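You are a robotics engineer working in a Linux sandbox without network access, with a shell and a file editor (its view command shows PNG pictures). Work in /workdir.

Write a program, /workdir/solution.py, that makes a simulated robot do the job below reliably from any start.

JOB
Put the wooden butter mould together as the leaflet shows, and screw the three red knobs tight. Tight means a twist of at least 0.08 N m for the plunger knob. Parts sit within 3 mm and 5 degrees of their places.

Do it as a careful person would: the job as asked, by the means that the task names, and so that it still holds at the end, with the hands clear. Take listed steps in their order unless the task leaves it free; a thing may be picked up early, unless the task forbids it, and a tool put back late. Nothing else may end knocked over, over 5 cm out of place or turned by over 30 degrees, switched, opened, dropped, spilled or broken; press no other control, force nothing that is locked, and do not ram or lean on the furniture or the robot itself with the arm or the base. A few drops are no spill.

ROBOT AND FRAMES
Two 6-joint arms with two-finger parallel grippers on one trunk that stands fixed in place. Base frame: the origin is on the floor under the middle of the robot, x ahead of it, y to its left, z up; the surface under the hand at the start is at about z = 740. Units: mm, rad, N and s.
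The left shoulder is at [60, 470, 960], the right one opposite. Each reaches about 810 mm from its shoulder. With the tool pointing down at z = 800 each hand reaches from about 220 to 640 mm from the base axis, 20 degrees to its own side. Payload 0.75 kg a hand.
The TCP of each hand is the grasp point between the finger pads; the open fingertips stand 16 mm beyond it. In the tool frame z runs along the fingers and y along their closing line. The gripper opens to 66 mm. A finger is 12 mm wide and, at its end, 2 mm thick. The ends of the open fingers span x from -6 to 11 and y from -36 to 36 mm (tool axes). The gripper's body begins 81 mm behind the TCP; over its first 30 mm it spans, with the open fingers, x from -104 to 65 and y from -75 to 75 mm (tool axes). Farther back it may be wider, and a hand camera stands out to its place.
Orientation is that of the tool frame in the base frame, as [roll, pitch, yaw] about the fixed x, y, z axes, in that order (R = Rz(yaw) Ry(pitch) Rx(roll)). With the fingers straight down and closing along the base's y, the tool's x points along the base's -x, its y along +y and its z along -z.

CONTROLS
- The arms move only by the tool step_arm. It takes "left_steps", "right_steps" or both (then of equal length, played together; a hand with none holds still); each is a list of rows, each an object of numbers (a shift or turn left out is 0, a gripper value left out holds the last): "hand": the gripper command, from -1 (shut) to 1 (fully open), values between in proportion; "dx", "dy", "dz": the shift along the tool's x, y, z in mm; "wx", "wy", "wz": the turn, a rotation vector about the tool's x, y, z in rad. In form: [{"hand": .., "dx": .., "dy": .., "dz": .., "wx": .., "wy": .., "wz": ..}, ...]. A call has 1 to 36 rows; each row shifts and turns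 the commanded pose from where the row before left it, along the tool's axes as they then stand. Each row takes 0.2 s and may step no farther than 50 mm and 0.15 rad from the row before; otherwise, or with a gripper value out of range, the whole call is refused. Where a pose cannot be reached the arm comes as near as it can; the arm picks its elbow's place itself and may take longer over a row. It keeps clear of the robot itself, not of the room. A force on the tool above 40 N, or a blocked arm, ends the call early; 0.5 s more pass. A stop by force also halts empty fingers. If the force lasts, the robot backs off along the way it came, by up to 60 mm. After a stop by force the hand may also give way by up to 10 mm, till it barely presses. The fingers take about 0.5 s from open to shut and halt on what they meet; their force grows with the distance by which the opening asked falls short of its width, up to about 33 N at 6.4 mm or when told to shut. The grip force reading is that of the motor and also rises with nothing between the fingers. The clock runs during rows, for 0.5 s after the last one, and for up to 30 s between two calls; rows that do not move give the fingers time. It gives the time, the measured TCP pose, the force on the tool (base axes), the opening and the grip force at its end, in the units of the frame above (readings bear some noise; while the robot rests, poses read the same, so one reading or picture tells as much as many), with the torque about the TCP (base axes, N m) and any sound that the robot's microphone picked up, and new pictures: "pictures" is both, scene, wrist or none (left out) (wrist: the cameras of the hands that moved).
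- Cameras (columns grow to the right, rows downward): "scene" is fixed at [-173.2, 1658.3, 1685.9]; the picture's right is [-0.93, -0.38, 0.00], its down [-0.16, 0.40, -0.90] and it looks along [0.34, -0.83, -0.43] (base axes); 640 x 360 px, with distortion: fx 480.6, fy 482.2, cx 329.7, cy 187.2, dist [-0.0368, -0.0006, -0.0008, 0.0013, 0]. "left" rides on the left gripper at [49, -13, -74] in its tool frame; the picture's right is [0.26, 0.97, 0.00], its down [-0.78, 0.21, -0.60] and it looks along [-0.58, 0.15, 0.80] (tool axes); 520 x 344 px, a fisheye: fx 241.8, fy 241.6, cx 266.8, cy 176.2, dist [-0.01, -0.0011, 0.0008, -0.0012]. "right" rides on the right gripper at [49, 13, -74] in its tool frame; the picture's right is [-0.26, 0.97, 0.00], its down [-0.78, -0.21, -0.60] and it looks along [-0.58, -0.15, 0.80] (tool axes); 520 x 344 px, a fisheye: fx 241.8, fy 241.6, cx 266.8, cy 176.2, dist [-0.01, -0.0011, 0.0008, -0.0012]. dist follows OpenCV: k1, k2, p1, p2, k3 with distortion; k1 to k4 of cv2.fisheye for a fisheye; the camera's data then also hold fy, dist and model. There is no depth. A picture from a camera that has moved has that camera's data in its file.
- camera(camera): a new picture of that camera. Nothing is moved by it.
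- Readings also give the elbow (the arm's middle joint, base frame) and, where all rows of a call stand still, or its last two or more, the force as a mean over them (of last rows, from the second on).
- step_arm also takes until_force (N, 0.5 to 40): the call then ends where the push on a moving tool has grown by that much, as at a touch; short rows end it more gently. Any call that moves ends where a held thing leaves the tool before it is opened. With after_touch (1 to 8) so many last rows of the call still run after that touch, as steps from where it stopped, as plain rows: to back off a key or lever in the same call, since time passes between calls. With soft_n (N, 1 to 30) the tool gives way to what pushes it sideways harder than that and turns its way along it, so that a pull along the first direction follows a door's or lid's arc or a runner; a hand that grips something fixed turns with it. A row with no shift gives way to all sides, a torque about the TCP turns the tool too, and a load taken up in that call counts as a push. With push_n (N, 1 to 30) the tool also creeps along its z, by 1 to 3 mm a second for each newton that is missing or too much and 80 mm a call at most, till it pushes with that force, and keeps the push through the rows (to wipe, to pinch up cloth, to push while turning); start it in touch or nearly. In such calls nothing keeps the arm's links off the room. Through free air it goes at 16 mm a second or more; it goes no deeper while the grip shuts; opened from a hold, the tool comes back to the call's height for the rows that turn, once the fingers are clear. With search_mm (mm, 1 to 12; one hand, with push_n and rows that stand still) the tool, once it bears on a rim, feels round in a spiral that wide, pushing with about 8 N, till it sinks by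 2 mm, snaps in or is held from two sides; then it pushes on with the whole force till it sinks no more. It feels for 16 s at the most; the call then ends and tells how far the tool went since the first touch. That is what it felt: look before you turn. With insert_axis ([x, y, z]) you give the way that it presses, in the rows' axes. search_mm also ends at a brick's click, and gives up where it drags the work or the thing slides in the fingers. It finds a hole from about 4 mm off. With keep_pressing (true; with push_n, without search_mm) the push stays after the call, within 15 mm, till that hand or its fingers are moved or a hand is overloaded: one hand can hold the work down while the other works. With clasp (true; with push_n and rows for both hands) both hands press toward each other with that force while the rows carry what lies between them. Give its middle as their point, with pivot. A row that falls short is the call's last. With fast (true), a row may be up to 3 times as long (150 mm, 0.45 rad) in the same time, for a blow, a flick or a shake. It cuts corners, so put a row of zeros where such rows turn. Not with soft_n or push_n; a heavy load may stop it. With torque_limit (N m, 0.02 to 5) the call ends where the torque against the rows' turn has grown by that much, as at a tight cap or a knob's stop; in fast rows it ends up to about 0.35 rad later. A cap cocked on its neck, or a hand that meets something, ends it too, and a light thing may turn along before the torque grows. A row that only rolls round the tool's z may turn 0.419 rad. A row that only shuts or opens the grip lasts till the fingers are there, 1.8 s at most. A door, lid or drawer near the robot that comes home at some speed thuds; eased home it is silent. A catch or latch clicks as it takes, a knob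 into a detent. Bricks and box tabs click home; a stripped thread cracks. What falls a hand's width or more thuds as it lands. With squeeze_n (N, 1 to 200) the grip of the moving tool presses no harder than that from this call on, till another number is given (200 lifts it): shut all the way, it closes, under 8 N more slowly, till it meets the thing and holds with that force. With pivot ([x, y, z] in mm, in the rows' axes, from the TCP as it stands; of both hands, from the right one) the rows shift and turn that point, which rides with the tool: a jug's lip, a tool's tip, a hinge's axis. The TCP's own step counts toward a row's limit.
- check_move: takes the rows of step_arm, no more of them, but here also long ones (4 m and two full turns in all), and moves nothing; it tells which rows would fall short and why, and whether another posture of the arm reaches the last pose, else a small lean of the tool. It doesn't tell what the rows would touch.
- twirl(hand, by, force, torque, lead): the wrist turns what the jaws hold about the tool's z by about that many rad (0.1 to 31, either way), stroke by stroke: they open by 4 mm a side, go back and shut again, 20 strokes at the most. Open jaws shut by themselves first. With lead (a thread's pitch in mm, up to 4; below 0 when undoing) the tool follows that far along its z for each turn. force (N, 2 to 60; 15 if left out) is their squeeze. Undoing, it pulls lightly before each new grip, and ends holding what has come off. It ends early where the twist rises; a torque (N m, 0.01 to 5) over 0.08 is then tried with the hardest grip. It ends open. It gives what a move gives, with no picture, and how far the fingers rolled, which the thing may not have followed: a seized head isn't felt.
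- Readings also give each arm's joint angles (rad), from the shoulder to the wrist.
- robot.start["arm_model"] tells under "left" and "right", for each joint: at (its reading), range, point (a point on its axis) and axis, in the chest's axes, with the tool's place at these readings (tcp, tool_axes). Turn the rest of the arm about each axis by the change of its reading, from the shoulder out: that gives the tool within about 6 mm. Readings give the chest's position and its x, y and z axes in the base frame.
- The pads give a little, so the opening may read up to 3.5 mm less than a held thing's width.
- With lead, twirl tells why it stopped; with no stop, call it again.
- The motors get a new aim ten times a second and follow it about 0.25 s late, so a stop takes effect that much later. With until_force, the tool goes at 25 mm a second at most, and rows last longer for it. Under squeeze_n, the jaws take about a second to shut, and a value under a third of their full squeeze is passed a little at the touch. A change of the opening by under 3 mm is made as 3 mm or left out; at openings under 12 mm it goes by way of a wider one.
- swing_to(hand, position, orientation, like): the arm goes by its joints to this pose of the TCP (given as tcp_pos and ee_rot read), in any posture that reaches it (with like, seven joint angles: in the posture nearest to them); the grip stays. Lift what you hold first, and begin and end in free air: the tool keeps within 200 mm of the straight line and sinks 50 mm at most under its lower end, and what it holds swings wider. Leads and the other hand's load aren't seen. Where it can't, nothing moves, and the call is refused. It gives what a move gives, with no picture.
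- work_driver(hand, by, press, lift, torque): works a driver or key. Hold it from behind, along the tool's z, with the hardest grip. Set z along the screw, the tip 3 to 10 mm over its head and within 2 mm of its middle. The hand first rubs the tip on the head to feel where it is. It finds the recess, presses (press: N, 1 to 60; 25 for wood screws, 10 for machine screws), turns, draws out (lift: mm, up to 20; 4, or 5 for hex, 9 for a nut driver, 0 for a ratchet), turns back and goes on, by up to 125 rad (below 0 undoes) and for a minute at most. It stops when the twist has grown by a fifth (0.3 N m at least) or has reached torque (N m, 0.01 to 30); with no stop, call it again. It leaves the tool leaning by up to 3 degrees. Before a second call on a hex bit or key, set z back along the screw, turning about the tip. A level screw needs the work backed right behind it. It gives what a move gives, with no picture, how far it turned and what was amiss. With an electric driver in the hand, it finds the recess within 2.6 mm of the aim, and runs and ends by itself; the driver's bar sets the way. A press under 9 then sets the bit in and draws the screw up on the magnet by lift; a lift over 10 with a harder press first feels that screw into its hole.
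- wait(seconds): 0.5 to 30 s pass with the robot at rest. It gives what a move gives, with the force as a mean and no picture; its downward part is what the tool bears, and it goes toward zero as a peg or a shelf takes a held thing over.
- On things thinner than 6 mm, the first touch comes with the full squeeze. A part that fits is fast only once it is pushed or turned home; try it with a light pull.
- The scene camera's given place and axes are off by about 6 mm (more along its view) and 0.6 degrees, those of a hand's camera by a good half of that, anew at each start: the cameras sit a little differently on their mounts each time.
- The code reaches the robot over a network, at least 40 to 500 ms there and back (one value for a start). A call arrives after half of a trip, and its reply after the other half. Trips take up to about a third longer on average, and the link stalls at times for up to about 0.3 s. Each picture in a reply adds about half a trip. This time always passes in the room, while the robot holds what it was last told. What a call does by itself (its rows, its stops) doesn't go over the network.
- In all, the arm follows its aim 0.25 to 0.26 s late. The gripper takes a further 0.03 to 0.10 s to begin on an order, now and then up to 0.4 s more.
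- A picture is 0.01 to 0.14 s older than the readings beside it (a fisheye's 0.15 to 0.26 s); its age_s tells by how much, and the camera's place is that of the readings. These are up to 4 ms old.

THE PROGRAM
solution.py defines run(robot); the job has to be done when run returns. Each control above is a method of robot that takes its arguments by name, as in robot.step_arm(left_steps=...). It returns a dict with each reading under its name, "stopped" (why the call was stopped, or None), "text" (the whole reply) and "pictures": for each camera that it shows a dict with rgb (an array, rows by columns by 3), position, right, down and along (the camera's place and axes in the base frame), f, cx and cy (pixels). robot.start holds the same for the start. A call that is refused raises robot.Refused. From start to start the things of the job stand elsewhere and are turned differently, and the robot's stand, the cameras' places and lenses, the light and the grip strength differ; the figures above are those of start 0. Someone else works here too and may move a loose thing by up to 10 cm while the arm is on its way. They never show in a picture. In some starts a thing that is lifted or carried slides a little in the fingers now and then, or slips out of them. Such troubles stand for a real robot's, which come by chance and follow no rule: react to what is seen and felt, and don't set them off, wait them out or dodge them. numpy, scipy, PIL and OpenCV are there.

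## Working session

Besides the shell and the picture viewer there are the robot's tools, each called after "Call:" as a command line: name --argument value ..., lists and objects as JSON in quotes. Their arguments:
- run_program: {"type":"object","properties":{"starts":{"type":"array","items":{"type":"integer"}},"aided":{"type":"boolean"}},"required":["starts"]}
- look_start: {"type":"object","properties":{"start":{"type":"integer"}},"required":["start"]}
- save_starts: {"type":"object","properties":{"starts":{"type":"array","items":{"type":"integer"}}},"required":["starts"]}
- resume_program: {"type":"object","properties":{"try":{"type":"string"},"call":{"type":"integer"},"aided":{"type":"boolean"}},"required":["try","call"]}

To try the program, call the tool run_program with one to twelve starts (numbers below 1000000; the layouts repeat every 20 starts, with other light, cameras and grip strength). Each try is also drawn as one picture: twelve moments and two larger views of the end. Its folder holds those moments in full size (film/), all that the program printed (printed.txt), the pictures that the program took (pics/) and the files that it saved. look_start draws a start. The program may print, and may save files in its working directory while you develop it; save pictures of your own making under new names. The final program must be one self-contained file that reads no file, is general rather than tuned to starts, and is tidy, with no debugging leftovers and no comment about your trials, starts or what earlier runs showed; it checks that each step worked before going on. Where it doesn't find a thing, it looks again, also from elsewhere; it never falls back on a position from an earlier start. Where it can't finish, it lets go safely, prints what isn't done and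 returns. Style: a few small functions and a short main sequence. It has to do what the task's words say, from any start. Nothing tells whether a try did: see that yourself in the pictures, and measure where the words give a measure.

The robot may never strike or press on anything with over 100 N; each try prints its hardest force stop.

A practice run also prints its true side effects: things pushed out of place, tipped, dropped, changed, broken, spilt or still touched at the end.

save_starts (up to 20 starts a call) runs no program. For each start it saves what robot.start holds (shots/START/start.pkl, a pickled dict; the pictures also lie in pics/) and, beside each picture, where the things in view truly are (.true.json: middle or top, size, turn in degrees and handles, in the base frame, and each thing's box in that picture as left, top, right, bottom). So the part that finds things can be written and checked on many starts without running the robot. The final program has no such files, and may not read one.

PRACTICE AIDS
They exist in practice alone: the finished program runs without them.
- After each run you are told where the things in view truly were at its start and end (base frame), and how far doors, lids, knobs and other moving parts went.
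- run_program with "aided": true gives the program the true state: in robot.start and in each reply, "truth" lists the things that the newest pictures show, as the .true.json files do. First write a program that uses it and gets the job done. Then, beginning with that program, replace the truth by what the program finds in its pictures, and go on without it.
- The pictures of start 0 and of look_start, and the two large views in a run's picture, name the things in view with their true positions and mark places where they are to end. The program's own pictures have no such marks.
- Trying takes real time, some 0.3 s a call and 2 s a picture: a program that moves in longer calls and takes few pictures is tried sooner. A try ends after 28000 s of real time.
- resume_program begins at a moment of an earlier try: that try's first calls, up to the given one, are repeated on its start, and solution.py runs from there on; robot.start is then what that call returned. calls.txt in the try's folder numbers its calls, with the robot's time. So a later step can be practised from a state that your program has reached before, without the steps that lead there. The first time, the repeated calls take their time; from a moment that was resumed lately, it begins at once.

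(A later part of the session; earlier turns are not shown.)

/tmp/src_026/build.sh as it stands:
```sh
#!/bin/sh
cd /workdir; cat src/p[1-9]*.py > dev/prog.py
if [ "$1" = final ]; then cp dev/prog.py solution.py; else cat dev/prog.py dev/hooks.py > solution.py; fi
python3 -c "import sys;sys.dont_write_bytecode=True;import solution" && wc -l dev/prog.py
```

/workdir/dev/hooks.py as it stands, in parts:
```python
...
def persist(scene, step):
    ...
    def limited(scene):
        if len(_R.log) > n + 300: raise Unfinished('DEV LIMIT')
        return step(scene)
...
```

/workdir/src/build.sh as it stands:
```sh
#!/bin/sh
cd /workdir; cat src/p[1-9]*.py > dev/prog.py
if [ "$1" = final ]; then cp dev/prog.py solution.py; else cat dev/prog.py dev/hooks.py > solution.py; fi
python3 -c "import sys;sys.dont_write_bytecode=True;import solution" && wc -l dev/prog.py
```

```bash
cd /workdir/src; cat p6_plan.py p7_act.py
```

```text
# ---------------------------------------------------------------------------------------------
# Planning

# A grip is the tool's pose from the thing.
Hold = namedtuple("Hold", "arm grip pinch cost")
Move = namedtuple("Move", "arm thing grip pinch goal")
HOVER, MOST_LEAN = 42.0, 1.06
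SMALL = ("knob", "plunger")


def clearance(points, things):
    """The least distance from the points to the things."""
    points, least = points.reshape(-1, 3), 100.0
    for thing in things:
        local = apply(inv(thing.pose), points)
        local = local[(abs(local) < thing.extent + least).all(1), None]
        least = np.maximum(thing.boxes[:, 0] - local, local - thing.boxes[:, 1]).max(2).min(initial=least)
    return least


def room(half, places, other):
    """The gap on the table between a thing with these half sizes, at each of the places, and another thing."""
    corners = apply(other.pose, grid(*np.transpose([other.extent * (-1, -1, 0), other.extent])))
    hull = corners[cv2.convexHull(np.float32(corners[:, :2]), returnPoints=False).ravel()]
    outline = np.vstack([np.linspace(a, b, int(norm(b - a) / 20) + 2) for a, b in zip(hull, np.roll(hull, 1, 0))])
    back, least = inv(places)[..., :2, :], np.inf
    for x, y, _ in outline:
        beyond = abs(back[..., 0] * x + back[..., 1] * y + back[..., 3]) - half[:2]
        least = np.minimum(least, np.maximum(beyond[..., 0], beyond[..., 1]))
    return least


def span(arm, places):
    """The level distance from the arm's shoulder."""
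    return norm(places[..., :2, 3] - arm.shoulder[:2, 3], axis=-1)


def grasps(thing, lifts):
    """All tool poses that would pinch the thing where it lies, with their pinches."""
    for pinch, sign in product(thing.shape.pinches, (1, -1)):
        across = sign * thing.pose[:3, :3] @ pinch.axis
        along = unit(np.cross(Z, across))
        if pinch.lifts == lifts and abs(across[2]) < 0.85:
            frame = pose(apply(thing.pose, pinch.point)[0], np.c_[along, across, np.cross(along, across)])
            tools = frame @ pose(rotation=turn(Y, np.arange(-12, 13) * np.pi / 36)) @ inv(pose(pinch.spot))
            tips = np.vstack([finger_points(pinch.opening, side, [15]) for side in (1, -1)])
            tools = at(z=np.maximum(0, TABLE + 2.5 - apply(tools, tips)[..., 2].min(1))) @ tools
            for tool in tools[(tilt(tools) < MOST_LEAN) & off_table(tools, pinch)]:
                yield tool, pinch


def off_table(tools, pinch):
    """Whether the fingertips stay above the table, and the hand's body well above it."""
    points = hand_points(pinch.opening)
    points = points[ConvexHull(points).vertices]
    return (tools[..., 2, :3] @ points.T + 0.06 * points[:, 2]).min(-1) + tools[..., 2, 3] > TABLE


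def grasp_cost(scene, arm, thing, tool, pinch):
    """How awkward it is for a hand to get to a pinch; infinite if it cannot."""
    way = np.array([tool, tool @ at(z=-HOVER), at(z=25) @ tool])
    leeway = arm.leeway(way)
    if min(leeway - (0.25, 0, 0)) < 0 or not arm.can_lift(tool):
        return np.inf
    points = apply(way[:2], hand_points(pinch.opening))
    if clearance(points, [thing]) < 1 or (space := clearance(points, scene.obstacles(thing))) < 3:
        return np.inf
    return pinch.cost + 2 / space + max(0, 1 - min(leeway)) + tilt(tool) + 0.04 * abs(arm.joints_for(tool)[5])


def holds_on(scene, thing, lifts=True):
    """The ways in which a thing is held or can be taken."""
    if thing.hand:
        return [Hold(thing.hand, inv(thing.local), thing.pinch, 0)]
    return [Hold(arm, inv(thing.pose) @ tool, pinch, cost) for tool, pinch in grasps(thing, lifts) for arm in scene.arms
            if (cost := grasp_cost(scene, arm, thing, tool, pinch)) < np.inf]


def plan(scene, thing, holds, goals, costs, lean=MOST_LEAN, above=20):
    """The cheapest move that puts a thing at one of the goals with one of the holds, or None."""
    table = np.full((len(holds), len(goals)), np.inf)
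    for row, (arm, grip, pinch, effort) in zip(table, holds):
        level = tilt(goals @ grip) < lean
        if len(tools := goals[level] @ grip):
            effort = effort + tilt(tools) + 0.06 * abs(arm.joints_for(tools)[:, 5])
            row[level] = np.where((arm.leeway(tools) > 1) & off_table(tools, pinch), costs[level] + effort, np.inf)
    for index in np.argsort(table, axis=None)[:min(300, np.isfinite(table).sum())]:
        (arm, grip, pinch, _), goal = holds[index // len(goals)], goals[index % len(goals)]
        if (arm.leeway(at(z=above) @ goal @ grip) > 0.5 and arm.can_lift(goal @ grip)
                and clearance(apply(goal @ grip, hand_points(pinch.opening)), scene.obstacles(thing)) > 2.5):
            return Move(arm, thing, grip, pinch, goal)
    return None


def free_spots(scene, thing, arms, avoid=()):
    """Free places for an upright thing, and their costs, which are low within easy reach of one of the arms."""
    x, y, yaw = grid(range(260, 640, 30), range(-480, 560, 30), np.arange(12) * np.pi / 6).T
    places = at(x, y, TABLE, yaw)
    remote = np.min([abs(span(arm, places) - 440) - 100 for arm in arms], 0).clip(0)
    space = np.min([room(thing.extent, places, other) for other in scene.obstacles(thing) + list(avoid)], 0)
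    costs = norm(places[:, :2, 3] - thing.pose[:2, 3], axis=1) / 500 + (50 - space).clip(0) / 50 + remote / 30
    free = (space > 22) & (remote < 150)
    return places[free], costs[free]


def plan_aside(scene, thing, arms, avoid=()):
    """A move that leaves a thing on a free spot, upright or so that it rocks upright, or None."""
    holds, (places, costs) = holds_on(scene, thing), free_spots(scene, thing, arms, avoid)
    rocking = [places @ tipped(thing, X * thing.shape.rocks) @ alike for alike in symmetries(thing.shape)]
    moves = (plan(scene, thing, holds, goals, costs) for goals in (places, *rocking))
    return next(filter(None, moves), None)


def stands_up(scene, thing, place):
    """Whether a hand could stand a thing up if it lay at this place."""
    kept, thing.local = thing.local, place
    move = plan_aside(scene, thing, scene.arms)
    thing.local = kept
    return bool(move)


def lay_downs(scene, thing):
    """Moves that lay a thing down on a free spot, if need be by letting it topple, each with how it then lies."""
    holds, (places, costs) = holds_on(scene, thing), free_spots(scene, thing, scene.arms)
    for place, rest in product(places[np.argsort(costs + RANDOM.random(len(costs)))[:40]], thing.shape.rests):
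        poses = place @ np.array([tipped(thing, rest * (share, 1, 1)) for share in (1, 1.2, 1.45)])
        goals = (poses[:, None] @ symmetries(thing.shape)).reshape(-1, 4, 4)
        if clearance(thing.points(poses), scene.obstacles(thing)) > 12:
            if move := plan(scene, thing, holds, goals, np.arange(len(goals)) // thing.shape.symmetry):
                yield move, poses[0]


def plan_turn_over(scene, thing):
    """A move that lays a thing where a hand can stand it up next, or at least anew; None if there is none."""
    move = None
    for move, place in islice(lay_downs(scene, thing), 30):
        if stands_up(scene, thing, place):
            break
    return move


def slide_route(scene, thing, awkwardness):
    """The poses through which to slide a thing to a less awkward place, round whatever cannot be put aside."""
    shifts, yaws = np.arange(-24, 25) * 12, np.arange(-12, 13) * 0.08
    places = moved(thing.pose, grid(shifts, shifts, [0], [0], [0], yaws)).reshape(len(shifts), len(shifts), -1, 4, 4)
    toll = np.ones(places.shape[:3])
    for other in scene.obstacles(thing):
        if not other.support:
            squeeze = np.clip(1 - room(thing.extent, places, other) / 20, 0, 1)
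            toll += 1.5 * squeeze if other.name in SMALL else 2000 * squeeze ** 5
    cost = awkwardness(places) + 4 * toll + 12 * abs(yaws)
    steps = norm(grid(*[(-1, 0, 1)] * 3), axis=1).reshape(3, 3, 3) / 2
    for _ in range(60):
        cost = np.minimum(cost, grey_erosion(cost, structure=-steps, mode="nearest") + toll / 2)
    cost, route = np.pad(cost, 1, constant_values=np.inf), [np.array(toll.shape) // 2]
    while True:
        around = cost[tuple(slice(i, i + 3) for i in route[-1])] + steps
        if around.min() + toll[tuple(route[-1])] / 2 > around[1, 1, 1] + 1e-6:
            return places[tuple(np.transpose(route))]
        route.append(route[-1] + np.unravel_index(around.argmin(), around.shape) - 1)


# ---------------------------------------------------------------------------------------------
# Moving and looking

# The left hand's stops on its tour of the table, as arguments of tool_at; the right hand mirrors them.
TOUR = [(290, 60, 980, 0, 0, 0), (450, 60, 930, -0.2, -0.15, -0.15), (300, 170, 940, 1.0, 0, 0),
        (330, 330, 950, -1.6, -0.2, 0), (550, 250, 930, -2.1, 0, 0), (560, 400, 940, -0.1, 0, -0.2),
        (520, 560, 980, -1.2, 0.2, 0), (290, 440, 970, -0.1, 0, 0.15)]
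PARK = (380, 520, 1020, 0, 0, 0)


def own_side(arm, stance):
    return tool_at(*np.multiply(stance, (1, arm.side, 1, arm.side, arm.side, 1)))


def outline(scene, arm):
    """Points of a hand and its load, in the tool frame."""
    load = [apply(thing.local, some(thing.shape.edges, 150)[:, 0]) for thing in scene.things if thing.hand is arm]
    return np.vstack([hand_points(arm.opening), *load])


def has_room(scene, arm, tools):
    return arm.leeway(tools).min() > -0.25 and clearance(apply(tools, outline(scene, arm)), scene.obstacles()) > 18


def crossing(scene, arm, goal):
    """The corners of the lowest way from above the hand to above the goal that clears all that may stand on the table."""
    def lifted(tool):
        return at(z=max(0, level - apply(tool, outline(scene, arm))[:, 2].min())) @ tool

    upright = [arm.drawn_in(tool_at(*arm.stance(tool)[:4])) for tool in (arm.tool, goal)]
    for level, between in product(TABLE + np.arange(100, 280, 15), ([], upright)):
        corners = [lifted(tool) for tool in (arm.tool, *between, at(z=15) @ goal)]
        if has_room(scene, arm, arm.path([corners[0], *corners], 12)):
            return corners
    raise Mishap(f"the {arm.name} hand has no free way")


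def travel(scene, arm, goal):
    """Up, across and down to the goal, once the other hand is out of the way."""
    for other in scene.arms:
        if other is not arm and other is scene.working:
            travel(scene, other, own_side(other, PARK))
    scene.working = arm
    corners = crossing(scene, arm, goal)
    if (height := corners[0][2, 3] - arm.tool[2, 3]) > 1:
        arm.rise(height)
    for way in arm.path(corners), arm.path([corners[-1], goal], 20):
        arm.renew_aim()
        arm.follow(way)


def tour(scene):
    views = []
    for arm in scene.arms:
        for stance in TOUR:
            travel(scene, arm, own_side(arm, stance))
            views.append(View(arm, arm.picture()))
    return views


def look(scene, arm):
    """Take a picture, and note which things have plainly left their places."""
    view = View(arm, arm.picture()).sort_colours(scene.table_colour[arm])
    scene.open_view(view)
    for thing in scene.things:
        if not thing.hand and norm(thing.pose[:3, 3] - view.camera[:3, 3]) < 420:
            samples = colour_samples(view, thing, scene.things)
            thing.lost |= len(samples) > max(40, len(thing.shape.edges) / 8) and samples.mean() < 0.2
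    return view


def viewpoint(scene, place, bearing):
    """An arm and a tool pose that show the place between the open fingers, from this bearing off the arm's line."""
    for distance, lean, arm in product((230, 300, 380), (0, 0.3, 0.6), sorted(scene.arms, key=lambda arm: span(arm, place))):
        tool = (at(*place[:2, 3], TABLE + 25, arm.line_to(place)) @ tool_at(0, 0, 0, bearing, lean_y=-lean)
                @ at(*-apply(arm.mount, distance * unit(np.array([0, -0.2, 1])))[0]))
        if tool[2, 3] > TABLE + 120 and arm.leeway(tool) > 1 and clearance(apply(tool, hand_points(66)), scene.obstacles()) > 20:
            return arm, tool
    return None


def look_around(scene, place):
    views = []
    for arm, tool in filter(None, [viewpoint(scene, place, bearing + RANDOM.uniform(-0.15, 0.15)) for bearing in (-1.8, 0, 1.8)]):
        arm.open_to(66)
        travel(scene, arm, tool)
        views.append(look(scene, arm))
    return views


def locate(scene, thing):
    """Find a thing again, around its last place or else on the whole table."""
    place, views = thing.pose, []
    for attempt in range(4):
        views += look_around(scene, place)
        if identify(scene, views, thing):
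            return
        if attempt % 2 == 0:
            views = [view.sort_colours(scene.table_colour[view.arm]) for view in tour(scene)]
        place = guesses(scene, views, scene.group(thing), anyhow=False)[0][0]
    raise Unfinished(f"the {thing.name} cannot be found")


def find_lost(scene):
    for thing in scene.things:
        if thing.lost:
            locate(scene, thing)


def check_standing(scene, view, thing, spreads=(2, 7)):
    """Measure a thing anew, along with all that stands with it. Tells whether the thing was seen."""
    group = scene.group(thing.support or thing)
    for spread in spreads:
        scene.loosen(group, flat(spread, spread / max(60, group[0].extent[0])))
        for part in group[1:]:
            scene.pin(part, max(1, spread / 3))
        answers = {part: scene.measure(view, part) for part in group}
        if answers[thing]:
            return True
    return False


def check_held(scene, view, thing):
    """Measure how a thing sits in the fingers, where it may have slid or turned. Tells whether it was seen."""
    for spread in ([0.3, 0.1, 1.2, 0.003, 0.4 / thing.extent[0], 0.005], [6, 1.2, 6, 0.03, 0.16, 0.05]):
        scene.loosen([thing], np.array(spread), 8 * Z)
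        if scene.measure(view, thing):
            return True
    return False


# ---------------------------------------------------------------------------------------------
# Handling

def ease(arm, tip, goal, way, size, entry, press=6.5, slack=1.2):
    """Ease a frame on the tool along a way to its goal, or until it bears on something. Gives how far short it is.

    Close to the entry, so far short of the goal, it only goes on while a thing of this size is within slack of the line.
    """
    for count in range(80):
        step = gap(arm.tool @ tip, goal)
        short = step[:3] @ way
        if short < 0.7 or arm.bearing > press and count:
            break
        step[:3] -= short * way
        step[abs(step) < np.r_[0.2, 0.2, 0.2, np.array([1.8, 1.8, 0.8]) / (size + 45)]] = 0
        astray = norm(step * (1, 1, 1, 0, 0, size)) - slack - 0.01 * count
        if -2 < short - entry < 4:
            stride = 0.2 if astray > 0 else 2
        else:
            stride = 2 if astray > 1.2 else np.clip(abs(short - entry) / 2, 2, 7)
        step[:3] += min(stride, short) * way
        arm.creep(tip, step, way)
    return short


def take(scene, move):
    """Look at the thing from just above, then pinch it."""
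    arm, thing, grip, pinch, _ = move
    arm.open_to(pinch.opening)
    travel(scene, arm, thing.pose @ grip @ at(z=-HOVER))
    if not check_standing(scene, look(scene, arm), thing):
        thing.lost = True
        raise Mishap(f"the {thing.name} is not where it was")
    ease(arm, pose(), thing.pose @ grip, (thing.pose @ grip)[:3, 2], 20, entry=8, press=8)
    meant, found = inv(grip), inv(arm.tool) @ thing.pose
    if not arm.shut_on(pinch.width):
        thing.lost = True
        arm.open_to(pinch.opening)
        arm.rise(HOVER)
        raise Mishap(f"the fingers missed the {thing.name}")
    thing.local = moved(pose(), gap(pose(), found @ grip) * (1, 0, 1, 0, 1, 0)) @ meant
    thing.hand, thing.pinch, thing.support = arm, pinch, None
    scene.forget(scene.rows[thing], np.zeros(6))
    scene.loosen([thing], np.array([0.6, 0.4, 0.5, 0.01, 0.006, 0.02]), 8 * Z)


def release(scene, thing):
    """Open the fingers a little and lift them clear."""
    arm = thing.hand
    thing.local, thing.hand, thing.lost = thing.pose, None, True
    scene.forget(scene.rows[thing], [1, 1, 1, 0.02, 0.02, 0.02])
    arm.open_to(thing.pinch.opening)
    arm.rise(max(HOVER, TABLE + 130 - arm.tool[2, 3]))
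    arm.open_to(66)


def settle(scene, thing):
    """Take a thing to stand upright on the table."""
    x, y, _ = thing.pose[:3, 3]
    thing.local = at(x, y, TABLE, np.arctan2(thing.pose[1, 0], thing.pose[0, 0]))
    scene.forget(scene.rows[thing], flat(0.7, 0.01))


def lower(thing, goal, entry=0, press=6.5, slack=1.2):
    return ease(thing.hand, thing.local, goal, -Z, thing.extent[0], entry, press, slack)


def set_down(scene, move):
    """Put the held thing on the table. Where it is not sure to stand as meant, it has to be looked for."""
    arm, thing = move.arm, move.thing
    travel(scene, arm, at(z=20) @ move.goal @ inv(thing.local))
    seen = check_held(scene, look(scene, arm), thing)
    lower(thing, at(z=-2) @ move.goal, press=5.5, slack=4)
    release(scene, thing)
    if seen and thing.upright:
        settle(scene, thing)
        thing.lost = tilt(arm.tool) < 0.3 and not check_standing(scene, look(scene, arm), thing)


def carry(scene, move):
    """Take a thing to another place on the table, if there is a move for that. Tells whether there is."""
    if move:
        take(scene, move)
        set_down(scene, move)
    return bool(move)


def slide(scene, thing, awkwardness):
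    """Draw a thing over the table to a less awkward place, or first clear its way. Tells whether anything was done."""
    route = slide_route(scene, thing, awkwardness)
    for other in scene.named(*SMALL):
        gaps = room(thing.extent, route, other)
        if other is not thing and not other.support and min(gaps) < min(10, gaps[0] - 2):
            trail = [Thing(thing.name, place) for place in route]
            return carry(scene, plan_aside(scene, other, scene.arms[other.name == "knob":], trail))
    move = len(route) > 1 and plan(scene, thing, holds_on(scene, thing, False), route[1:], -0.2 * np.arange(len(route) - 1))
    if move:
        take(scene, move)
        route = route[:abs(route - move.goal).sum((1, 2)).argmin() + 1]
        for last, place in [*zip(route, route[1:]), route[-2:]]:
            move.arm.creep(pose(), gap(move.arm.tool, place @ inv(thing.local)), unit(gap(last @ move.grip, place @ move.grip)[:3]))
        release(scene, thing)
        settle(scene, thing)
    return bool(move)
```

```bash
cd /workdir/src; cat p8_job.py
```

```text
# ---------------------------------------------------------------------------------------------
# The job

# Where each part goes on the base, how high above that it hovers and first meets others, which parts guide it,
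# by what share it hovers nearer the base's middle, and how far the hand may lean.
Seat = namedtuple("Seat", "kind place hover entry guides_x guides_y inset lean", defaults=((), (), 0, 0.45))
CROSSPIECES = ("divider", "end")
LEAFLET = ([Seat("side", at(0, y, 16), 24, 7) for y in (-31, 31)]
           + [Seat("divider", at(x, 0, 23, np.pi / 2), 62, 27, ["side"], ["side"]) for x in (-31, 31)]
           + [Seat("end", at(x, 0, 23, np.pi / 2), 62, 27, ["side"], ["side"]) for x in (-93, 93)]
           + [Seat("plunger", at(x, 0, 23), 70, 49, CROSSPIECES, ["side"], 0.14) for x in (-62, 62, 0)]
           + [Seat("yoke", at(0, 0, 86), 40, 18, ["end"], ["end"])]
           + [Seat("knob", at(x, 0, 102), 26, 14, ["yoke"], ["yoke"], lean=0.05) for x in (-62, 62, 0)])
STROKE, TIGHT = 2.85, 0.15


def seat_poses(scene, seat):
    """The poses that a part may take between its neighbours as they really stand."""
    base, shift = scene.base, np.zeros(3)
    for axis, kinds in enumerate((seat.guides_x, seat.guides_y)):
        guides = sorted([thing for thing in scene.named(*kinds) if thing.support is base],
                        key=lambda thing: norm(thing.place[:2, 3] - seat.place[:2, 3]))[:2]
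        for guide in guides:
            shift[axis] += (inv(base.pose) @ guide.pose @ inv(guide.place) @ seat.place - seat.place)[axis, 3] / len(guides)
    return base.pose @ at(*shift) @ seat.place @ symmetries(SHAPES[seat.kind])


def nearest(poses, target):
    return poses[norm(gap(target, poses)[:, 3:], axis=1).argmin()]


def sits(scene, thing, seat, proud=0):
    """Whether no corner of a thing is farther from where it belongs than can be told from a picture."""
    miss = gap(nearest(seat_poses(scene, seat), thing.pose), thing.pose)
    height = abs(miss[2]) + norm(miss[3:5] @ thing.pose[:2, 1::-1] * thing.extent[:2])
    return norm(miss[:2]) < 5 and height < 4.8 + proud and norm(miss[3:5]) < max(0.12, 4.5 / thing.extent[0])


def check_mould(scene, view):
    if not check_standing(scene, view, scene.base, (0.8, 2.5, 7)):
        scene.base.lost = True
        raise Mishap("the mould is not where it was")


def check_both(scene, thing):
    """Measure a held part and the mould in one picture."""
    view = look(scene, thing.hand)
    if not check_held(scene, view, thing):
        raise Mishap(f"the {thing.name} is not seen in the fingers")
    check_mould(scene, view)


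def check_placed(scene, arm, thing):
    """Measure the mould and a part that has been left on it. Tells whether the part was seen."""
    thing.lost, view = True, look(scene, arm)
    check_mould(scene, view)
    thing.lost = not scene.measure(view, thing)
    return not thing.lost


def bring_over(scene, move, seat):
    """Hold the part just above where it enters, and give its goal. A long one first makes a detour to see the base's end."""
    def goal():
        return nearest(seat_poses(scene, seat), move.goal)

    def hover():
        return at(*seat.inset * (scene.base.pose - goal())[:2, 3], seat.hover) @ goal() @ inv(thing.local)

    arm, thing = move.arm, move.thing
    aside = arm.drawn_in(at(*110 * hover()[:2, 0], max(0, 100 - seat.place[2, 3] - seat.hover)) @ hover())
    if thing.extent[0] > 100 and has_room(scene, arm, aside):
        travel(scene, arm, aside)
        check_both(scene, thing)
    travel(scene, arm, hover())
    check_both(scene, thing)
    tool = goal() @ inv(thing.local)
    if tilt(tool) > seat.lean + 0.07 or arm.leeway(tool) < -0.2:
        raise Mishap(f"the {thing.name} sits askew in the fingers")
    return goal()


def goes_home(part, goal, seat, attempt):
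    return lower(part, goal, seat.entry, min(7 + attempt, 11), 0.5) < min(0.4 * seat.entry, 4.5) + 0.3 * attempt


def takes_thread(knob, goal, seat, attempt):
    """Whether a knob sinks onto its stud and resists a light turn back. If so, it gets its first turn."""
    arm = knob.hand
    if lower(knob, goal, seat.entry, 5.5, 0.5) > 9.4 + 0.25 * attempt:
        return False
    arm.relax()
    if caught := arm.roll(arm.joints[5] - 0.9, torque_limit=0.07):
        arm.roll(STROKE, torque_limit=0.15)
        knob.local = inv(arm.tool) @ at(z=7) @ goal
    return caught


def insert(scene, move, seat):
    """Lower a part into its seat. Where it catches, lift it and try again a little to one side."""
    thing, enters = move.thing, takes_thread if seat.kind == "knob" else goes_home
    for attempt in range(10 if seat.kind == "knob" else 5):
        aside = 0.6 * np.sqrt(max(0, attempt - 1)) * turn(Z, 2.4 * attempt) @ X
        if enters(thing, at(*aside) @ bring_over(scene, move, seat), seat, attempt):
            return release(scene, thing)
        scene.loosen([thing], np.array([0.4, 0.1, 1, 0.005, 1.2 / thing.extent[0], 0.005]), 8 * Z)
    scene.base.lost = True
    raise Mishap(f"the {thing.name} does not go in")


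def pinch_knob(arm, knob, squeeze):
    if not arm.shut_on(knob.pinch.width, squeeze):
        arm.open_to(66)
        arm.rise(HOVER)
        raise Mishap("the fingers missed the knob")


def stroke(arm, knob):
    """Turn a knob through the wrist's whole range with a light grip. Tells whether it came to its stop."""
    arm.roll(-STROKE)
    pinch_knob(arm, knob, 18)
    stopped = arm.roll(STROKE, torque_limit=0.1)
    arm.open_to(knob.pinch.opening)
    return stopped


def tighten(arm, knob):
    """Turn a knob on in small steps. Tells whether its twist, beyond the wrist's friction, rose to a tight one."""
    arm.roll(arm.joints[5] + 0.05)
    friction = arm.twist()
    pinch_knob(arm, knob, 200)
    for _ in range(20):
        arm.roll(arm.joints[5] + 0.02)
        if tight := arm.twist() - friction > TIGHT:
            break
    arm.open_to(knob.pinch.opening)
    return tight


def screw_down(scene, knob, seat):
    """Run a knob down with the hand on its axis, then tighten it with the middle of the pads. Tells whether it is tight."""
    def round_knob():
        return tool_at(*knob.middle[:2], TABLE + seat.place[2, 3] + 22, arm.line_to(knob.pose))

    arm, knob.pinch = min(scene.arms, key=lambda arm: span(arm, knob.pose)), knob.shape.pinches[0]
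    arm.open_to(knob.pinch.opening)
    travel(scene, arm, at(z=HOVER) @ round_knob())
    if not check_placed(scene, arm, knob):
        return False
    knob.lost = True
    ease(arm, pose(), round_knob(), -Z, 20, entry=6, slack=0.7)
    for _ in range(8):
        if norm(gap(arm.tool, round_knob())[:3] * (1, 1, 0.4)) > 3 or stroke(arm, knob):
            break
    arm.roll(0)
    ease(arm, pose(), round_knob() @ at(-3, 0, 4.5), -Z, 20, entry=2, slack=0.7)
    tight = tighten(arm, knob)
    arm.rise(HOVER)
    knob.local = seat_poses(scene, seat)[0]
    scene.forget(scene.rows[knob], [1.5, 1.5, 4, 0, 0, 0])
    return check_placed(scene, arm, knob) and tight and sits(scene, knob, seat)


def plan_seat(scene, thing, holds, seat):
    """A move that seats a part with one of its best pinches, or None."""
    goals, firm = seat_poses(scene, seat), [hold for hold in holds if hold.pinch.cost < 0.3]
    return plan(scene, thing, firm, goals, np.zeros(len(goals)), seat.lean, seat.hover)


def serves(scene, arm, seat):
    """Whether an arm could fill a seat if it held the part."""
    model = Thing(seat.kind, at(z=TABLE))
    holds = [Hold(arm, inv(model.pose) @ tool, pinch, 0) for tool, pinch in grasps(model, True)]
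    return bool(plan_seat(scene, model, holds, seat))


def prepare(scene, parts, seat):
    """Do something toward a hand being able to seat one of the parts. Tells whether there was anything to do."""
    arms = [arm for arm in scene.arms if serves(scene, arm, seat)]
    if not arms:
        return clear_round(scene, scene.base)
    return (any(carry(scene, plan_aside(scene, thing, arms)) for thing in parts)
            or any(shift(scene, thing) or clear_round(scene, thing) for thing in parts))


def advance(scene, seat):
    """Do the next thing toward filling a seat. Tells whether it is filled."""
    screwed = seat.kind == "knob"
    parts = sorted([thing for thing in scene.named(seat.kind) if thing.support is not scene.base],
                   key=lambda thing: (not thing.pinch, min(span(arm, thing.pose) for arm in scene.arms)))
    for thing in parts:
        if sits(scene, thing, seat, 9 * screwed):
            if filled := not screwed or screw_down(scene, thing, seat):
                thing.support = scene.base
                thing.place = nearest(seat.place @ symmetries(thing.shape), inv(scene.base.pose) @ thing.pose)
            return filled
    for thing in parts:
        if move := plan_seat(scene, thing, holds_on(scene, thing), seat):
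            take(scene, move)
            insert(scene, move, seat)
            check_placed(scene, move.arm, thing)
            return False
    if not prepare(scene, parts, seat):
        raise Unfinished(f"no hand can bring the {seat.kind} to its place")
    return False


def part_awkwardness(scene, thing, places):
    """How far a part is out of easy reach, and how much other things crowd the fingers at its middle."""
    space = np.min([room((25, 55), places, other) for other in scene.obstacles(thing)], 0)
    return 2 * np.maximum(0, np.min([span(arm, places) for arm in scene.arms], 0) - 570) + 2 * np.maximum(0, -space)


def shift(scene, thing):
    """Slide or turn over a part that no hand can stand elsewhere. Tells whether one could."""
    if thing.upright:
        return slide(scene, thing, partial(part_awkwardness, scene, thing))
    return carry(scene, plan_turn_over(scene, thing))


def clear_round(scene, thing):
    """Take away one of the loose parts that crowd a thing. Tells whether a hand could."""
    crowd = [other for other in scene.things if other is not thing and not other.support
             and clearance(thing.points(thing.pose), [other]) < 45]
    return any(carry(scene, plan_aside(scene, other, scene.arms, [other]) or plan_turn_over(scene, other))
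               for other in crowd)


def base_awkwardness(scene, places):
    """How far the right hand is from reaching all studs from straight above, and the left from the grooves."""
    left, right = scene.arms
    studs = np.maximum(span(right, places @ at(62)), span(right, places @ at(-62)))
    return 2 * np.maximum(0, studs - 560) + 0.5 * np.maximum(0, span(left, places) - 575)


def draw_base_near(scene):
    """Do the next thing toward having the base within reach. Tells whether it is."""
    return base_awkwardness(scene, scene.base.pose) < 20 or not slide(scene, scene.base, partial(base_awkwardness, scene))


def free_hands(scene):
    """After a mishap: put down what is still held, and note what has fallen from the fingers."""
    for thing in [thing for thing in scene.things if thing.hand]:
        carried = thing.pinch.lifts and thing.hand.opening > thing.pinch.width - 5
        if move := carried and plan_aside(scene, thing, [thing.hand]):
            set_down(scene, move)
            continue
        if carried:
            lower(thing, at(z=TABLE - thing.pose[2, 3]) @ thing.pose, slack=4)
        release(scene, thing)


def persist(scene, step):
    """Repeat a step until it tells that it is done, setting right whatever goes wrong in between."""
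    for _ in range(16):
        try:
            free_hands(scene)
            find_lost(scene)
            if step(scene):
                return
        except Mishap as mishap:
            print(f"Trying again: {mishap}.")
    raise Unfinished("a step failed too often")


def survey(scene):
    map_table(scene, tour(scene))
    return True


def withdraw(scene):
    travel(scene, scene.working, own_side(scene.working, PARK))
    return True


def run(robot):
    scene = Scene(robot)
    for arm in scene.arms:
        find_camera(scene, arm, robot.start["pictures"][arm.name])
    steps = [("find the parts", survey), ("draw the base near", draw_base_near)]
    steps += [(f"fit the next {seat.kind}", partial(advance, seat=seat)) for seat in LEAFLET]
    try:
        while steps:
            persist(scene, steps[0][1])
            steps.pop(0)
        print("The mould is together and its knobs are tight.")
    except Unfinished as reason:
        print(f"Stopped, as {reason}. Not done: {', '.join(name for name, _ in steps)}.")
    with suppress(Mishap):
        free_hands(scene)
        withdraw(scene)
```

```bash
cd /workdir; sed -i 's/n + 300: raise/n + 550: raise/' dev/hooks.py; src/build.sh; python3 -c "import solution; print('ok')"; cp -r src /tmp/src_027; df -h /workdir | tail -1; du -sh runs
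```

```text
1695 dev/prog.py
ok
/dev/vda        252G  5.8G   76G   8% /
2.6G	runs
```

Call:
run_program --starts '[40,41,43,14,15,16,18,19]' --aided true

```text
start 40: the program ran to its end; ended at 2884 s after 2303 calls; force stops 0; side effects: none; picture: runs/027_start40/film.png
truly, at the start (base frame, mm): mould base middle [441.0, 52.0, 751.0], turned -115.0 degrees; mould side middle [506.0, 407.0, 776.0], turned -92.0 degrees; mould side middle [548.0, 406.0, 776.0], turned -92.0 degrees; mould divider middle [454.0, -195.0, 772.0], turned -90.0 degrees; mould divider middle [498.0, -195.0, 772.0], turned -90.0 degrees; mould end middle [542.0, -195.0, 788.0], turned -90.0 degrees; mould end middle [586.0, -195.0, 788.0], turned -90.0 degrees; butter plunger middle [776.0, 238.0, 785.0], turned 130.0 degrees; butter plunger middle [744.0, 402.0, 785.0], turned 43.0 degrees; butter plunger middle [265.0, 278.0, 785.0], turned 157.0 degrees; mould yoke middle [636.0, 101.0, 746.0], turned 80.0 degrees; plunger knob middle [325.0, -223.0, 753.0], turned 53.0 degrees; plunger knob middle [404.0, -339.0, 753.0], turned 37.0 degrees; plunger knob middle [654.0, -72.0, 753.0], turned 169.0 degrees; short draining rack middle [520.0, -195.0, 750.0], turned -90.0 degrees; long draining rack middle [527.0, 406.0, 750.0], turned -92.0 degrees
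truly, at the end (base frame, mm): mould base middle [309.0, -36.0, 751.0], turned -116.0 degrees; mould side middle [281.0, -23.0, 784.0], turned -116.0 degrees; mould side middle [338.0, -50.0, 784.0], turned -116.0 degrees; mould divider middle [323.0, -8.0, 787.0], turned 154.0 degrees; mould divider middle [296.0, -65.0, 787.0], turned 154.0 degrees; mould end middle [350.0, 48.0, 803.0], turned -26.0 degrees; mould end middle [269.0, -120.0, 803.0], turned 154.0 degrees; butter plunger middle [309.0, -36.0, 808.0], turned 61.0 degrees; butter plunger middle [283.0, -92.0, 808.0], turned -25.0 degrees; butter plunger middle [337.0, 20.0, 808.0], turned 154.0 degrees; mould yoke middle [309.0, -36.0, 832.0], turned 64.0 degrees; plunger knob middle [337.0, 20.0, 855.0], turned 77.0 degrees; plunger knob middle [283.0, -92.0, 855.0], turned 87.0 degrees; plunger knob middle [309.0, -36.0, 855.0], turned 102.0 degrees; long draining rack middle [527.0, 406.0, 750.0], turned -92.0 degrees; short draining rack middle [522.0, -195.0, 750.0], turned -90.0 degrees

start 41: the program ran to its end; ended at 2302 s after 1551 calls; force stops 0; side effects: none; picture: runs/027_start41/film.png
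truly, at the start (base frame, mm): mould base middle [404.0, 88.0, 751.0], turned -24.0 degrees; mould side middle [425.0, 371.0, 776.0], turned -117.0 degrees; mould side middle [462.0, 352.0, 776.0], turned -117.0 degrees; mould divider middle [457.0, -169.0, 772.0], turned -89.0 degrees; mould divider middle [501.0, -169.0, 772.0], turned -89.0 degrees; mould end middle [545.0, -168.0, 788.0], turned -89.0 degrees; mould end middle [589.0, -168.0, 788.0], turned -89.0 degrees; butter plunger middle [691.0, 351.0, 785.0], turned 68.0 degrees; butter plunger middle [722.0, 510.0, 785.0], turned 131.0 degrees; butter plunger middle [652.0, 225.0, 785.0], turned -8.0 degrees; mould yoke middle [631.0, 36.0, 746.0], turned -73.0 degrees; plunger knob middle [358.0, -231.0, 753.0], turned 153.0 degrees; plunger knob middle [636.0, -361.0, 753.0], turned 78.0 degrees; plunger knob middle [717.0, -157.0, 753.0], turned 147.0 degrees; short draining rack middle [523.0, -168.0, 750.0], turned -89.0 degrees; long draining rack middle [444.0, 361.0, 750.0], turned -117.0 degrees
truly, at the end (base frame, mm): mould base middle [331.0, -22.0, 751.0], turned -1.0 degrees; mould side middle [332.0, 10.0, 784.0], turned 179.0 degrees; mould side middle [331.0, -53.0, 784.0], turned -1.0 degrees; mould divider middle [363.0, -22.0, 788.0], turned -91.0 degrees; mould divider middle [300.0, -21.0, 787.0], turned -91.0 degrees; mould end middle [424.0, -23.0, 803.0], turned 89.0 degrees; mould end middle [238.0, -20.0, 803.0], turned 89.0 degrees; butter plunger middle [269.0, -21.0, 808.0], turned 89.0 degrees; butter plunger middle [332.0, -22.0, 808.0], turned 86.0 degrees; butter plunger middle [394.0, -23.0, 808.0], turned -1.0 degrees; mould yoke middle [332.0, -22.0, 832.0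], turned -1.0 degrees; plunger knob middle [394.0, -23.0, 855.0], turned 173.0 degrees; plunger knob middle [269.0, -21.0, 855.0], turned 82.0 degrees; plunger knob middle [332.0, -22.0, 855.0], turned -103.0 degrees; long draining rack middle [444.0, 361.0, 750.0], turned -117.0 degrees

start 43: the program ran to its end; ended at 1901 s after 1509 calls; force stops 0; side effects: none; picture: runs/027_start43/film.png
truly, at the start (base frame, mm): mould base middle [465.0, 175.0, 751.0], turned 29.0 degrees; mould side middle [481.0, 504.0, 776.0], turned -90.0 degrees; mould side middle [523.0, 504.0, 776.0], turned -90.0 degrees; mould divider middle [477.0, -98.0, 772.0], turned -76.0 degrees; mould divider middle [520.0, -87.0, 772.0], turned -76.0 degrees; mould end middle [562.0, -77.0, 788.0], turned -76.0 degrees; mould end middle [605.0, -66.0, 788.0], turned -76.0 degrees; butter plunger middle [751.0, 548.0, 785.0], turned 29.0 degrees; butter plunger middle [631.0, 593.0, 785.0], turned -83.0 degrees; butter plunger middle [286.0, 385.0, 785.0], turned 136.0 degrees; mould yoke middle [670.0, 292.0, 746.0], turned -87.0 degrees; plunger knob middle [466.0, -262.0, 753.0], turned -127.0 degrees; plunger knob middle [621.0, -265.0, 753.0], turned -59.0 degrees; plunger knob middle [698.0, 120.0, 753.0], turned 101.0 degrees; short draining rack middle [541.0, -82.0, 750.0], turned -76.0 degrees
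truly, at the end (base frame, mm): mould base middle [320.0, -35.0, 751.0], turned 65.0 degrees; mould side middle [292.0, -21.0, 784.0], turned 65.0 degrees; mould side middle [348.0, -48.0, 784.0], turned -115.0 degrees; mould divider middle [333.0, -6.0, 787.0], turned 154.0 degrees; mould divider middle [307.0, -63.0, 788.0], turned 154.0 degrees; mould end middle [360.0, 50.0, 803.0], turned -26.0 degrees; mould end middle [281.0, -119.0, 803.0], turned -25.0 degrees; butter plunger middle [320.0, -35.0, 808.0], turned -29.0 degrees; butter plunger middle [294.0, -91.0, 808.0], turned 153.0 degrees; butter plunger middle [346.0, 22.0, 808.0], turned 63.0 degrees; mould yoke middle [320.0, -35.0, 832.0], turned -115.0 degrees; plunger knob middle [346.0, 22.0, 855.0], turned -98.0 degrees; plunger knob middle [294.0, -91.0, 855.0], turned -20.0 degrees; plunger knob middle [320.0, -35.0, 855.0], turned 11.0 degrees; long draining rack middle [501.0, 504.0, 750.0], turned -90.0 degrees

start 14: the program ran to its end; ended at 2011 s after 1807 calls; force stops 0; side effects: none; picture: runs/027_start14/film.png
truly, at the start (base frame, mm): mould base middle [415.0, 37.0, 751.0], turned 176.0 degrees; mould side middle [322.0, 399.0, 776.0], turned -79.0 degrees; mould side middle [363.0, 407.0, 776.0], turned -79.0 degrees; mould divider middle [383.0, -167.0, 772.0], turned -93.0 degrees; mould divider middle [427.0, -169.0, 772.0], turned -93.0 degrees; mould end middle [471.0, -172.0, 788.0], turned -93.0 degrees; mould end middle [515.0, -174.0, 788.0], turned -93.0 degrees; butter plunger middle [518.0, 604.0, 785.0], turned 174.0 degrees; butter plunger middle [651.0, 375.0, 785.0], turned 155.0 degrees; butter plunger middle [657.0, 142.0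, 785.0], turned -124.0 degrees; mould yoke middle [356.0, 193.0, 746.0], turned -2.0 degrees; plunger knob middle [720.0, -223.0, 753.0], turned -90.0 degrees; plunger knob middle [590.0, -318.0, 753.0], turned 110.0 degrees; short draining rack middle [449.0, -170.0, 750.0], turned -93.0 degrees; long draining rack middle [343.0, 403.0, 750.0], turned -79.0 degrees
truly, at the end (base frame, mm): mould base middle [334.0, -13.0, 751.0], turned 176.0 degrees; mould side middle [332.0, -44.0, 784.0], turned -4.0 degrees; mould side middle [337.0, 18.0, 784.0], turned -4.0 degrees; mould divider middle [303.0, -10.0, 787.0], turned -95.0 degrees; mould divider middle [366.0, -15.0, 788.0], turned -95.0 degrees; mould end middle [241.0, -6.0, 803.0], turned -95.0 degrees; mould end middle [427.0, -20.0, 803.0], turned -95.0 degrees; butter plunger middle [272.0, -9.0, 808.0], turned 84.0 degrees; butter plunger middle [396.0, -18.0, 808.0], turned 84.0 degrees; butter plunger middle [334.0, -13.0, 808.0], turned 172.0 degrees; mould yoke middle [334.0, -13.0, 832.0], turned -5.0 degrees; plunger knob middle [272.0, -9.0, 855.0], turned 111.0 degrees; plunger knob middle [396.0, -18.0, 855.0], turned -107.0 degrees; long draining rack middle [343.0, 403.0, 750.0], turned -79.0 degrees; short draining rack middle [449.0, -170.0, 750.0], turned -93.0 degrees

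start 15: the program ran to its end; ended at 2019 s after 1524 calls; force stops 0; side effects: none; picture: runs/027_start15/film.png
truly, at the start (base frame, mm): mould base middle [511.0, 38.0, 751.0], turned -90.0 degrees; mould side middle [367.0, 383.0, 776.0], turned -114.0 degrees; mould side middle [405.0, 366.0, 776.0], turned -114.0 degrees; mould divider middle [537.0, -226.0, 772.0], turned -79.0 degrees; mould divider middle [580.0, -218.0, 772.0], turned -79.0 degrees; mould end middle [623.0, -209.0, 788.0], turned -79.0 degrees; mould end middle [667.0, -201.0, 788.0], turned -79.0 degrees; butter plunger middle [595.0, 415.0, 785.0], turned 85.0 degrees; butter plunger middle [682.0, 371.0, 785.0], turned -40.0 degrees; butter plunger middle [331.0, 36.0, 785.0], turned -30.0 degrees; mould yoke middle [663.0, 82.0, 746.0], turned -98.0 degrees; plunger knob middle [394.0, -146.0, 753.0], turned -13.0 degrees; plunger knob middle [423.0, -229.0, 753.0], turned 97.0 degrees; plunger knob middle [364.0, -333.0, 753.0], turned -72.0 degrees; short draining rack middle [602.0, -214.0, 750.0], turned -79.0 degrees; long draining rack middle [386.0, 375.0, 750.0], turned -114.0 degrees
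truly, at the end (base frame, mm): mould base middle [280.0, -13.0, 751.0], turned -92.0 degrees; mould side middle [311.0, -13.0, 784.0], turned 88.0 degrees; mould side middle [249.0, -12.0, 784.0], turned 88.0 degrees; mould divider middle [279.0, -44.0, 787.0], turned 178.0 degrees; mould divider middle [281.0, 19.0, 788.0], turned 178.0 degrees; mould end middle [278.0, -106.0, 803.0], turned -2.0 degrees; mould end middle [283.0, 80.0, 803.0], turned -2.0 degrees; butter plunger middle [282.0, 50.0, 808.0], turned -2.0 degrees; butter plunger middle [280.0, -12.0, 808.0], turned -95.0 degrees; mould yoke middle [281.0, -12.0, 832.0], turned -92.0 degrees; plunger knob middle [280.0, -12.0, 855.0], turned -4.0 degrees; plunger knob middle [282.0, 50.0, 855.0], turned 138.0 degrees; plunger knob middle [279.0, -74.0, 855.0], turned -48.0 degrees; long draining rack middle [386.0, 375.0, 750.0], turned -114.0 degrees

start 16: the program ran to its end; ended at 1994 s after 1556 calls; force stops 0; side effects: none; picture: runs/027_start16/film.png
truly, at the start (base frame, mm): mould base middle [516.0, 41.0, 751.0], turned -88.0 degrees; mould side middle [356.0, 356.0, 776.0], turned -67.0 degrees; mould side middle [395.0, 372.0, 776.0], turned -67.0 degrees; mould divider middle [420.0, -243.0, 772.0], turned -82.0 degrees; mould divider middle [464.0, -237.0, 772.0], turned -82.0 degrees; mould end middle [507.0, -231.0, 788.0], turned -82.0 degrees; mould end middle [551.0, -225.0, 788.0], turned -82.0 degrees; butter plunger middle [607.0, 346.0, 785.0], turned 158.0 degrees; butter plunger middle [597.0, 441.0, 785.0], turned 29.0 degrees; butter plunger middle [681.0, 249.0, 785.0], turned -81.0 degrees; mould yoke middle [639.0, 69.0, 746.0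], turned -93.0 degrees; plunger knob middle [620.0, -271.0, 753.0], turned 11.0 degrees; plunger knob middle [329.0, 48.0, 753.0], turned -28.0 degrees; plunger knob middle [584.0, -393.0, 753.0], turned -1.0 degrees; short draining rack middle [485.0, -234.0, 750.0], turned -82.0 degrees; long draining rack middle [376.0, 364.0, 750.0], turned -67.0 degrees
truly, at the end (base frame, mm): mould base middle [299.0, -23.0, 751.0], turned -87.0 degrees; mould side middle [331.0, -22.0, 784.0], turned -87.0 degrees; mould side middle [268.0, -26.0, 784.0], turned -87.0 degrees; mould divider middle [301.0, -55.0, 788.0], turned -177.0 degrees; mould divider middle [297.0, 7.0, 788.0], turned -177.0 degrees; mould end middle [294.0, 69.0, 803.0], turned -177.0 degrees; mould end middle [304.0, -116.0, 803.0], turned -177.0 degrees; butter plunger middle [303.0, -86.0, 808.0], turned 93.0 degrees; butter plunger middle [296.0, 39.0, 808.0], turned 2.0 degrees; butter plunger middle [299.0, -24.0, 808.0], turned -90.0 degrees; mould yoke middle [299.0, -24.0, 832.0], turned -87.0 degrees; plunger knob middle [299.0, -24.0, 855.0], turned 96.0 degrees; plunger knob middle [296.0, 39.0, 855.0], turned -75.0 degrees; plunger knob middle [303.0, -86.0, 855.0], turned 42.0 degrees; long draining rack middle [376.0, 364.0, 750.0], turned -67.0 degrees; short draining rack middle [485.0, -234.0, 750.0], turned -82.0 degrees

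start 18: the program ran to its end; ended at 1769 s after 1452 calls; force stops 0; side effects: none; picture: runs/027_start18/film.png
truly, at the start (base frame, mm): mould base middle [511.0, 47.0, 751.0], turned -91.0 degrees; mould side middle [503.0, 376.0, 776.0], turned -92.0 degrees; mould side middle [545.0, 375.0, 776.0], turned -92.0 degrees; mould divider middle [539.0, -187.0, 772.0], turned -99.0 degrees; mould divider middle [582.0, -194.0, 772.0], turned -99.0 degrees; mould end middle [626.0, -200.0, 788.0], turned -99.0 degrees; mould end middle [669.0, -207.0, 788.0], turned -99.0 degrees; butter plunger middle [622.0, 464.0, 785.0], turned 80.0 degrees; butter plunger middle [245.0, 135.0, 785.0], turned -69.0 degrees; butter plunger middle [332.0, 65.0, 785.0], turned -55.0 degrees; mould yoke middle [659.0, 133.0, 746.0], turned -82.0 degrees; plunger knob middle [437.0, -451.0, 753.0], turned -74.0 degrees; plunger knob middle [322.0, -36.0, 753.0], turned -175.0 degrees; plunger knob middle [468.0, -188.0, 753.0], turned 110.0 degrees; short draining rack middle [604.0, -197.0, 750.0], turned -99.0 degrees
truly, at the end (base frame, mm): mould base middle [305.0, -46.0, 751.0], turned -85.0 degrees; mould side middle [336.0, -43.0, 784.0], turned -85.0 degrees; mould side middle [274.0, -48.0, 784.0], turned -85.0 degrees; mould divider middle [308.0, -77.0, 788.0], turned -175.0 degrees; mould divider middle [302.0, -14.0, 787.0], turned -175.0 degrees; mould end middle [313.0, -138.0, 803.0], turned -175.0 degrees; mould end middle [297.0, 47.0, 803.0], turned 5.0 degrees; butter plunger middle [305.0, -46.0, 808.0], turned 1.0 degrees; butter plunger middle [300.0, 16.0, 808.0], turned -86.0 degrees; mould yoke middle [306.0, -46.0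, 832.0], turned -85.0 degrees; plunger knob middle [300.0, 16.0, 855.0], turned -5.0 degrees; plunger knob middle [311.0, -107.0, 855.0], turned -160.0 degrees; plunger knob middle [305.0, -46.0, 855.0], turned 168.0 degrees; long draining rack middle [524.0, 375.0, 750.0], turned -92.0 degrees

start 19: the program ran to its end; ended at 1983 s after 1598 calls; force stops 0; side effects: none; picture: runs/027_start19/film.png
truly, at the start (base frame, mm): mould base middle [418.0, 61.0, 751.0], turned -4.0 degrees; mould side middle [358.0, 318.0, 776.0], turned -75.0 degrees; mould side middle [399.0, 329.0, 776.0], turned -75.0 degrees; mould divider middle [554.0, -194.0, 772.0], turned -90.0 degrees; mould divider middle [598.0, -194.0, 772.0], turned -90.0 degrees; mould end middle [642.0, -193.0, 788.0], turned -90.0 degrees; mould end middle [686.0, -193.0, 788.0], turned -90.0 degrees; butter plunger middle [639.0, 397.0, 785.0], turned -57.0 degrees; butter plunger middle [682.0, 551.0, 785.0], turned 166.0 degrees; butter plunger middle [669.0, 301.0, 785.0], turned -131.0 degrees; mould yoke middle [650.0, 113.0, 746.0], turned 108.0 degrees; plunger knob middle [450.0, -305.0, 753.0], turned 156.0 degrees; plunger knob middle [393.0, -74.0, 753.0], turned -63.0 degrees; plunger knob middle [318.0, -233.0, 753.0], turned -170.0 degrees; short draining rack middle [620.0, -193.0, 750.0], turned -90.0 degrees
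truly, at the end (base frame, mm): mould base middle [343.0, -27.0, 751.0], turned -8.0 degrees; mould side middle [339.0, -58.0, 784.0], turned -8.0 degrees; mould side middle [348.0, 4.0, 784.0], turned -8.0 degrees; mould divider middle [312.0, -23.0, 788.0], turned -98.0 degrees; mould divider middle [374.0, -31.0, 788.0], turned 82.0 degrees; mould end middle [251.0, -14.0, 803.0], turned -98.0 degrees; mould end middle [436.0, -40.0, 803.0], turned -98.0 degrees; butter plunger middle [282.0, -18.0, 808.0], turned -9.0 degrees; butter plunger middle [405.0, -35.0, 808.0], turned 171.0 degrees; butter plunger middle [343.0, -27.0, 808.0], turned 168.0 degrees; mould yoke middle [343.0, -27.0, 832.0], turned 172.0 degrees; plunger knob middle [343.0, -27.0, 855.0], turned 178.0 degrees; plunger knob middle [282.0, -18.0, 855.0], turned -61.0 degrees; plunger knob middle [405.0, -35.0, 855.0], turned -146.0 degrees; long draining rack middle [378.0, 323.0, 750.0], turned -75.0 degrees
```

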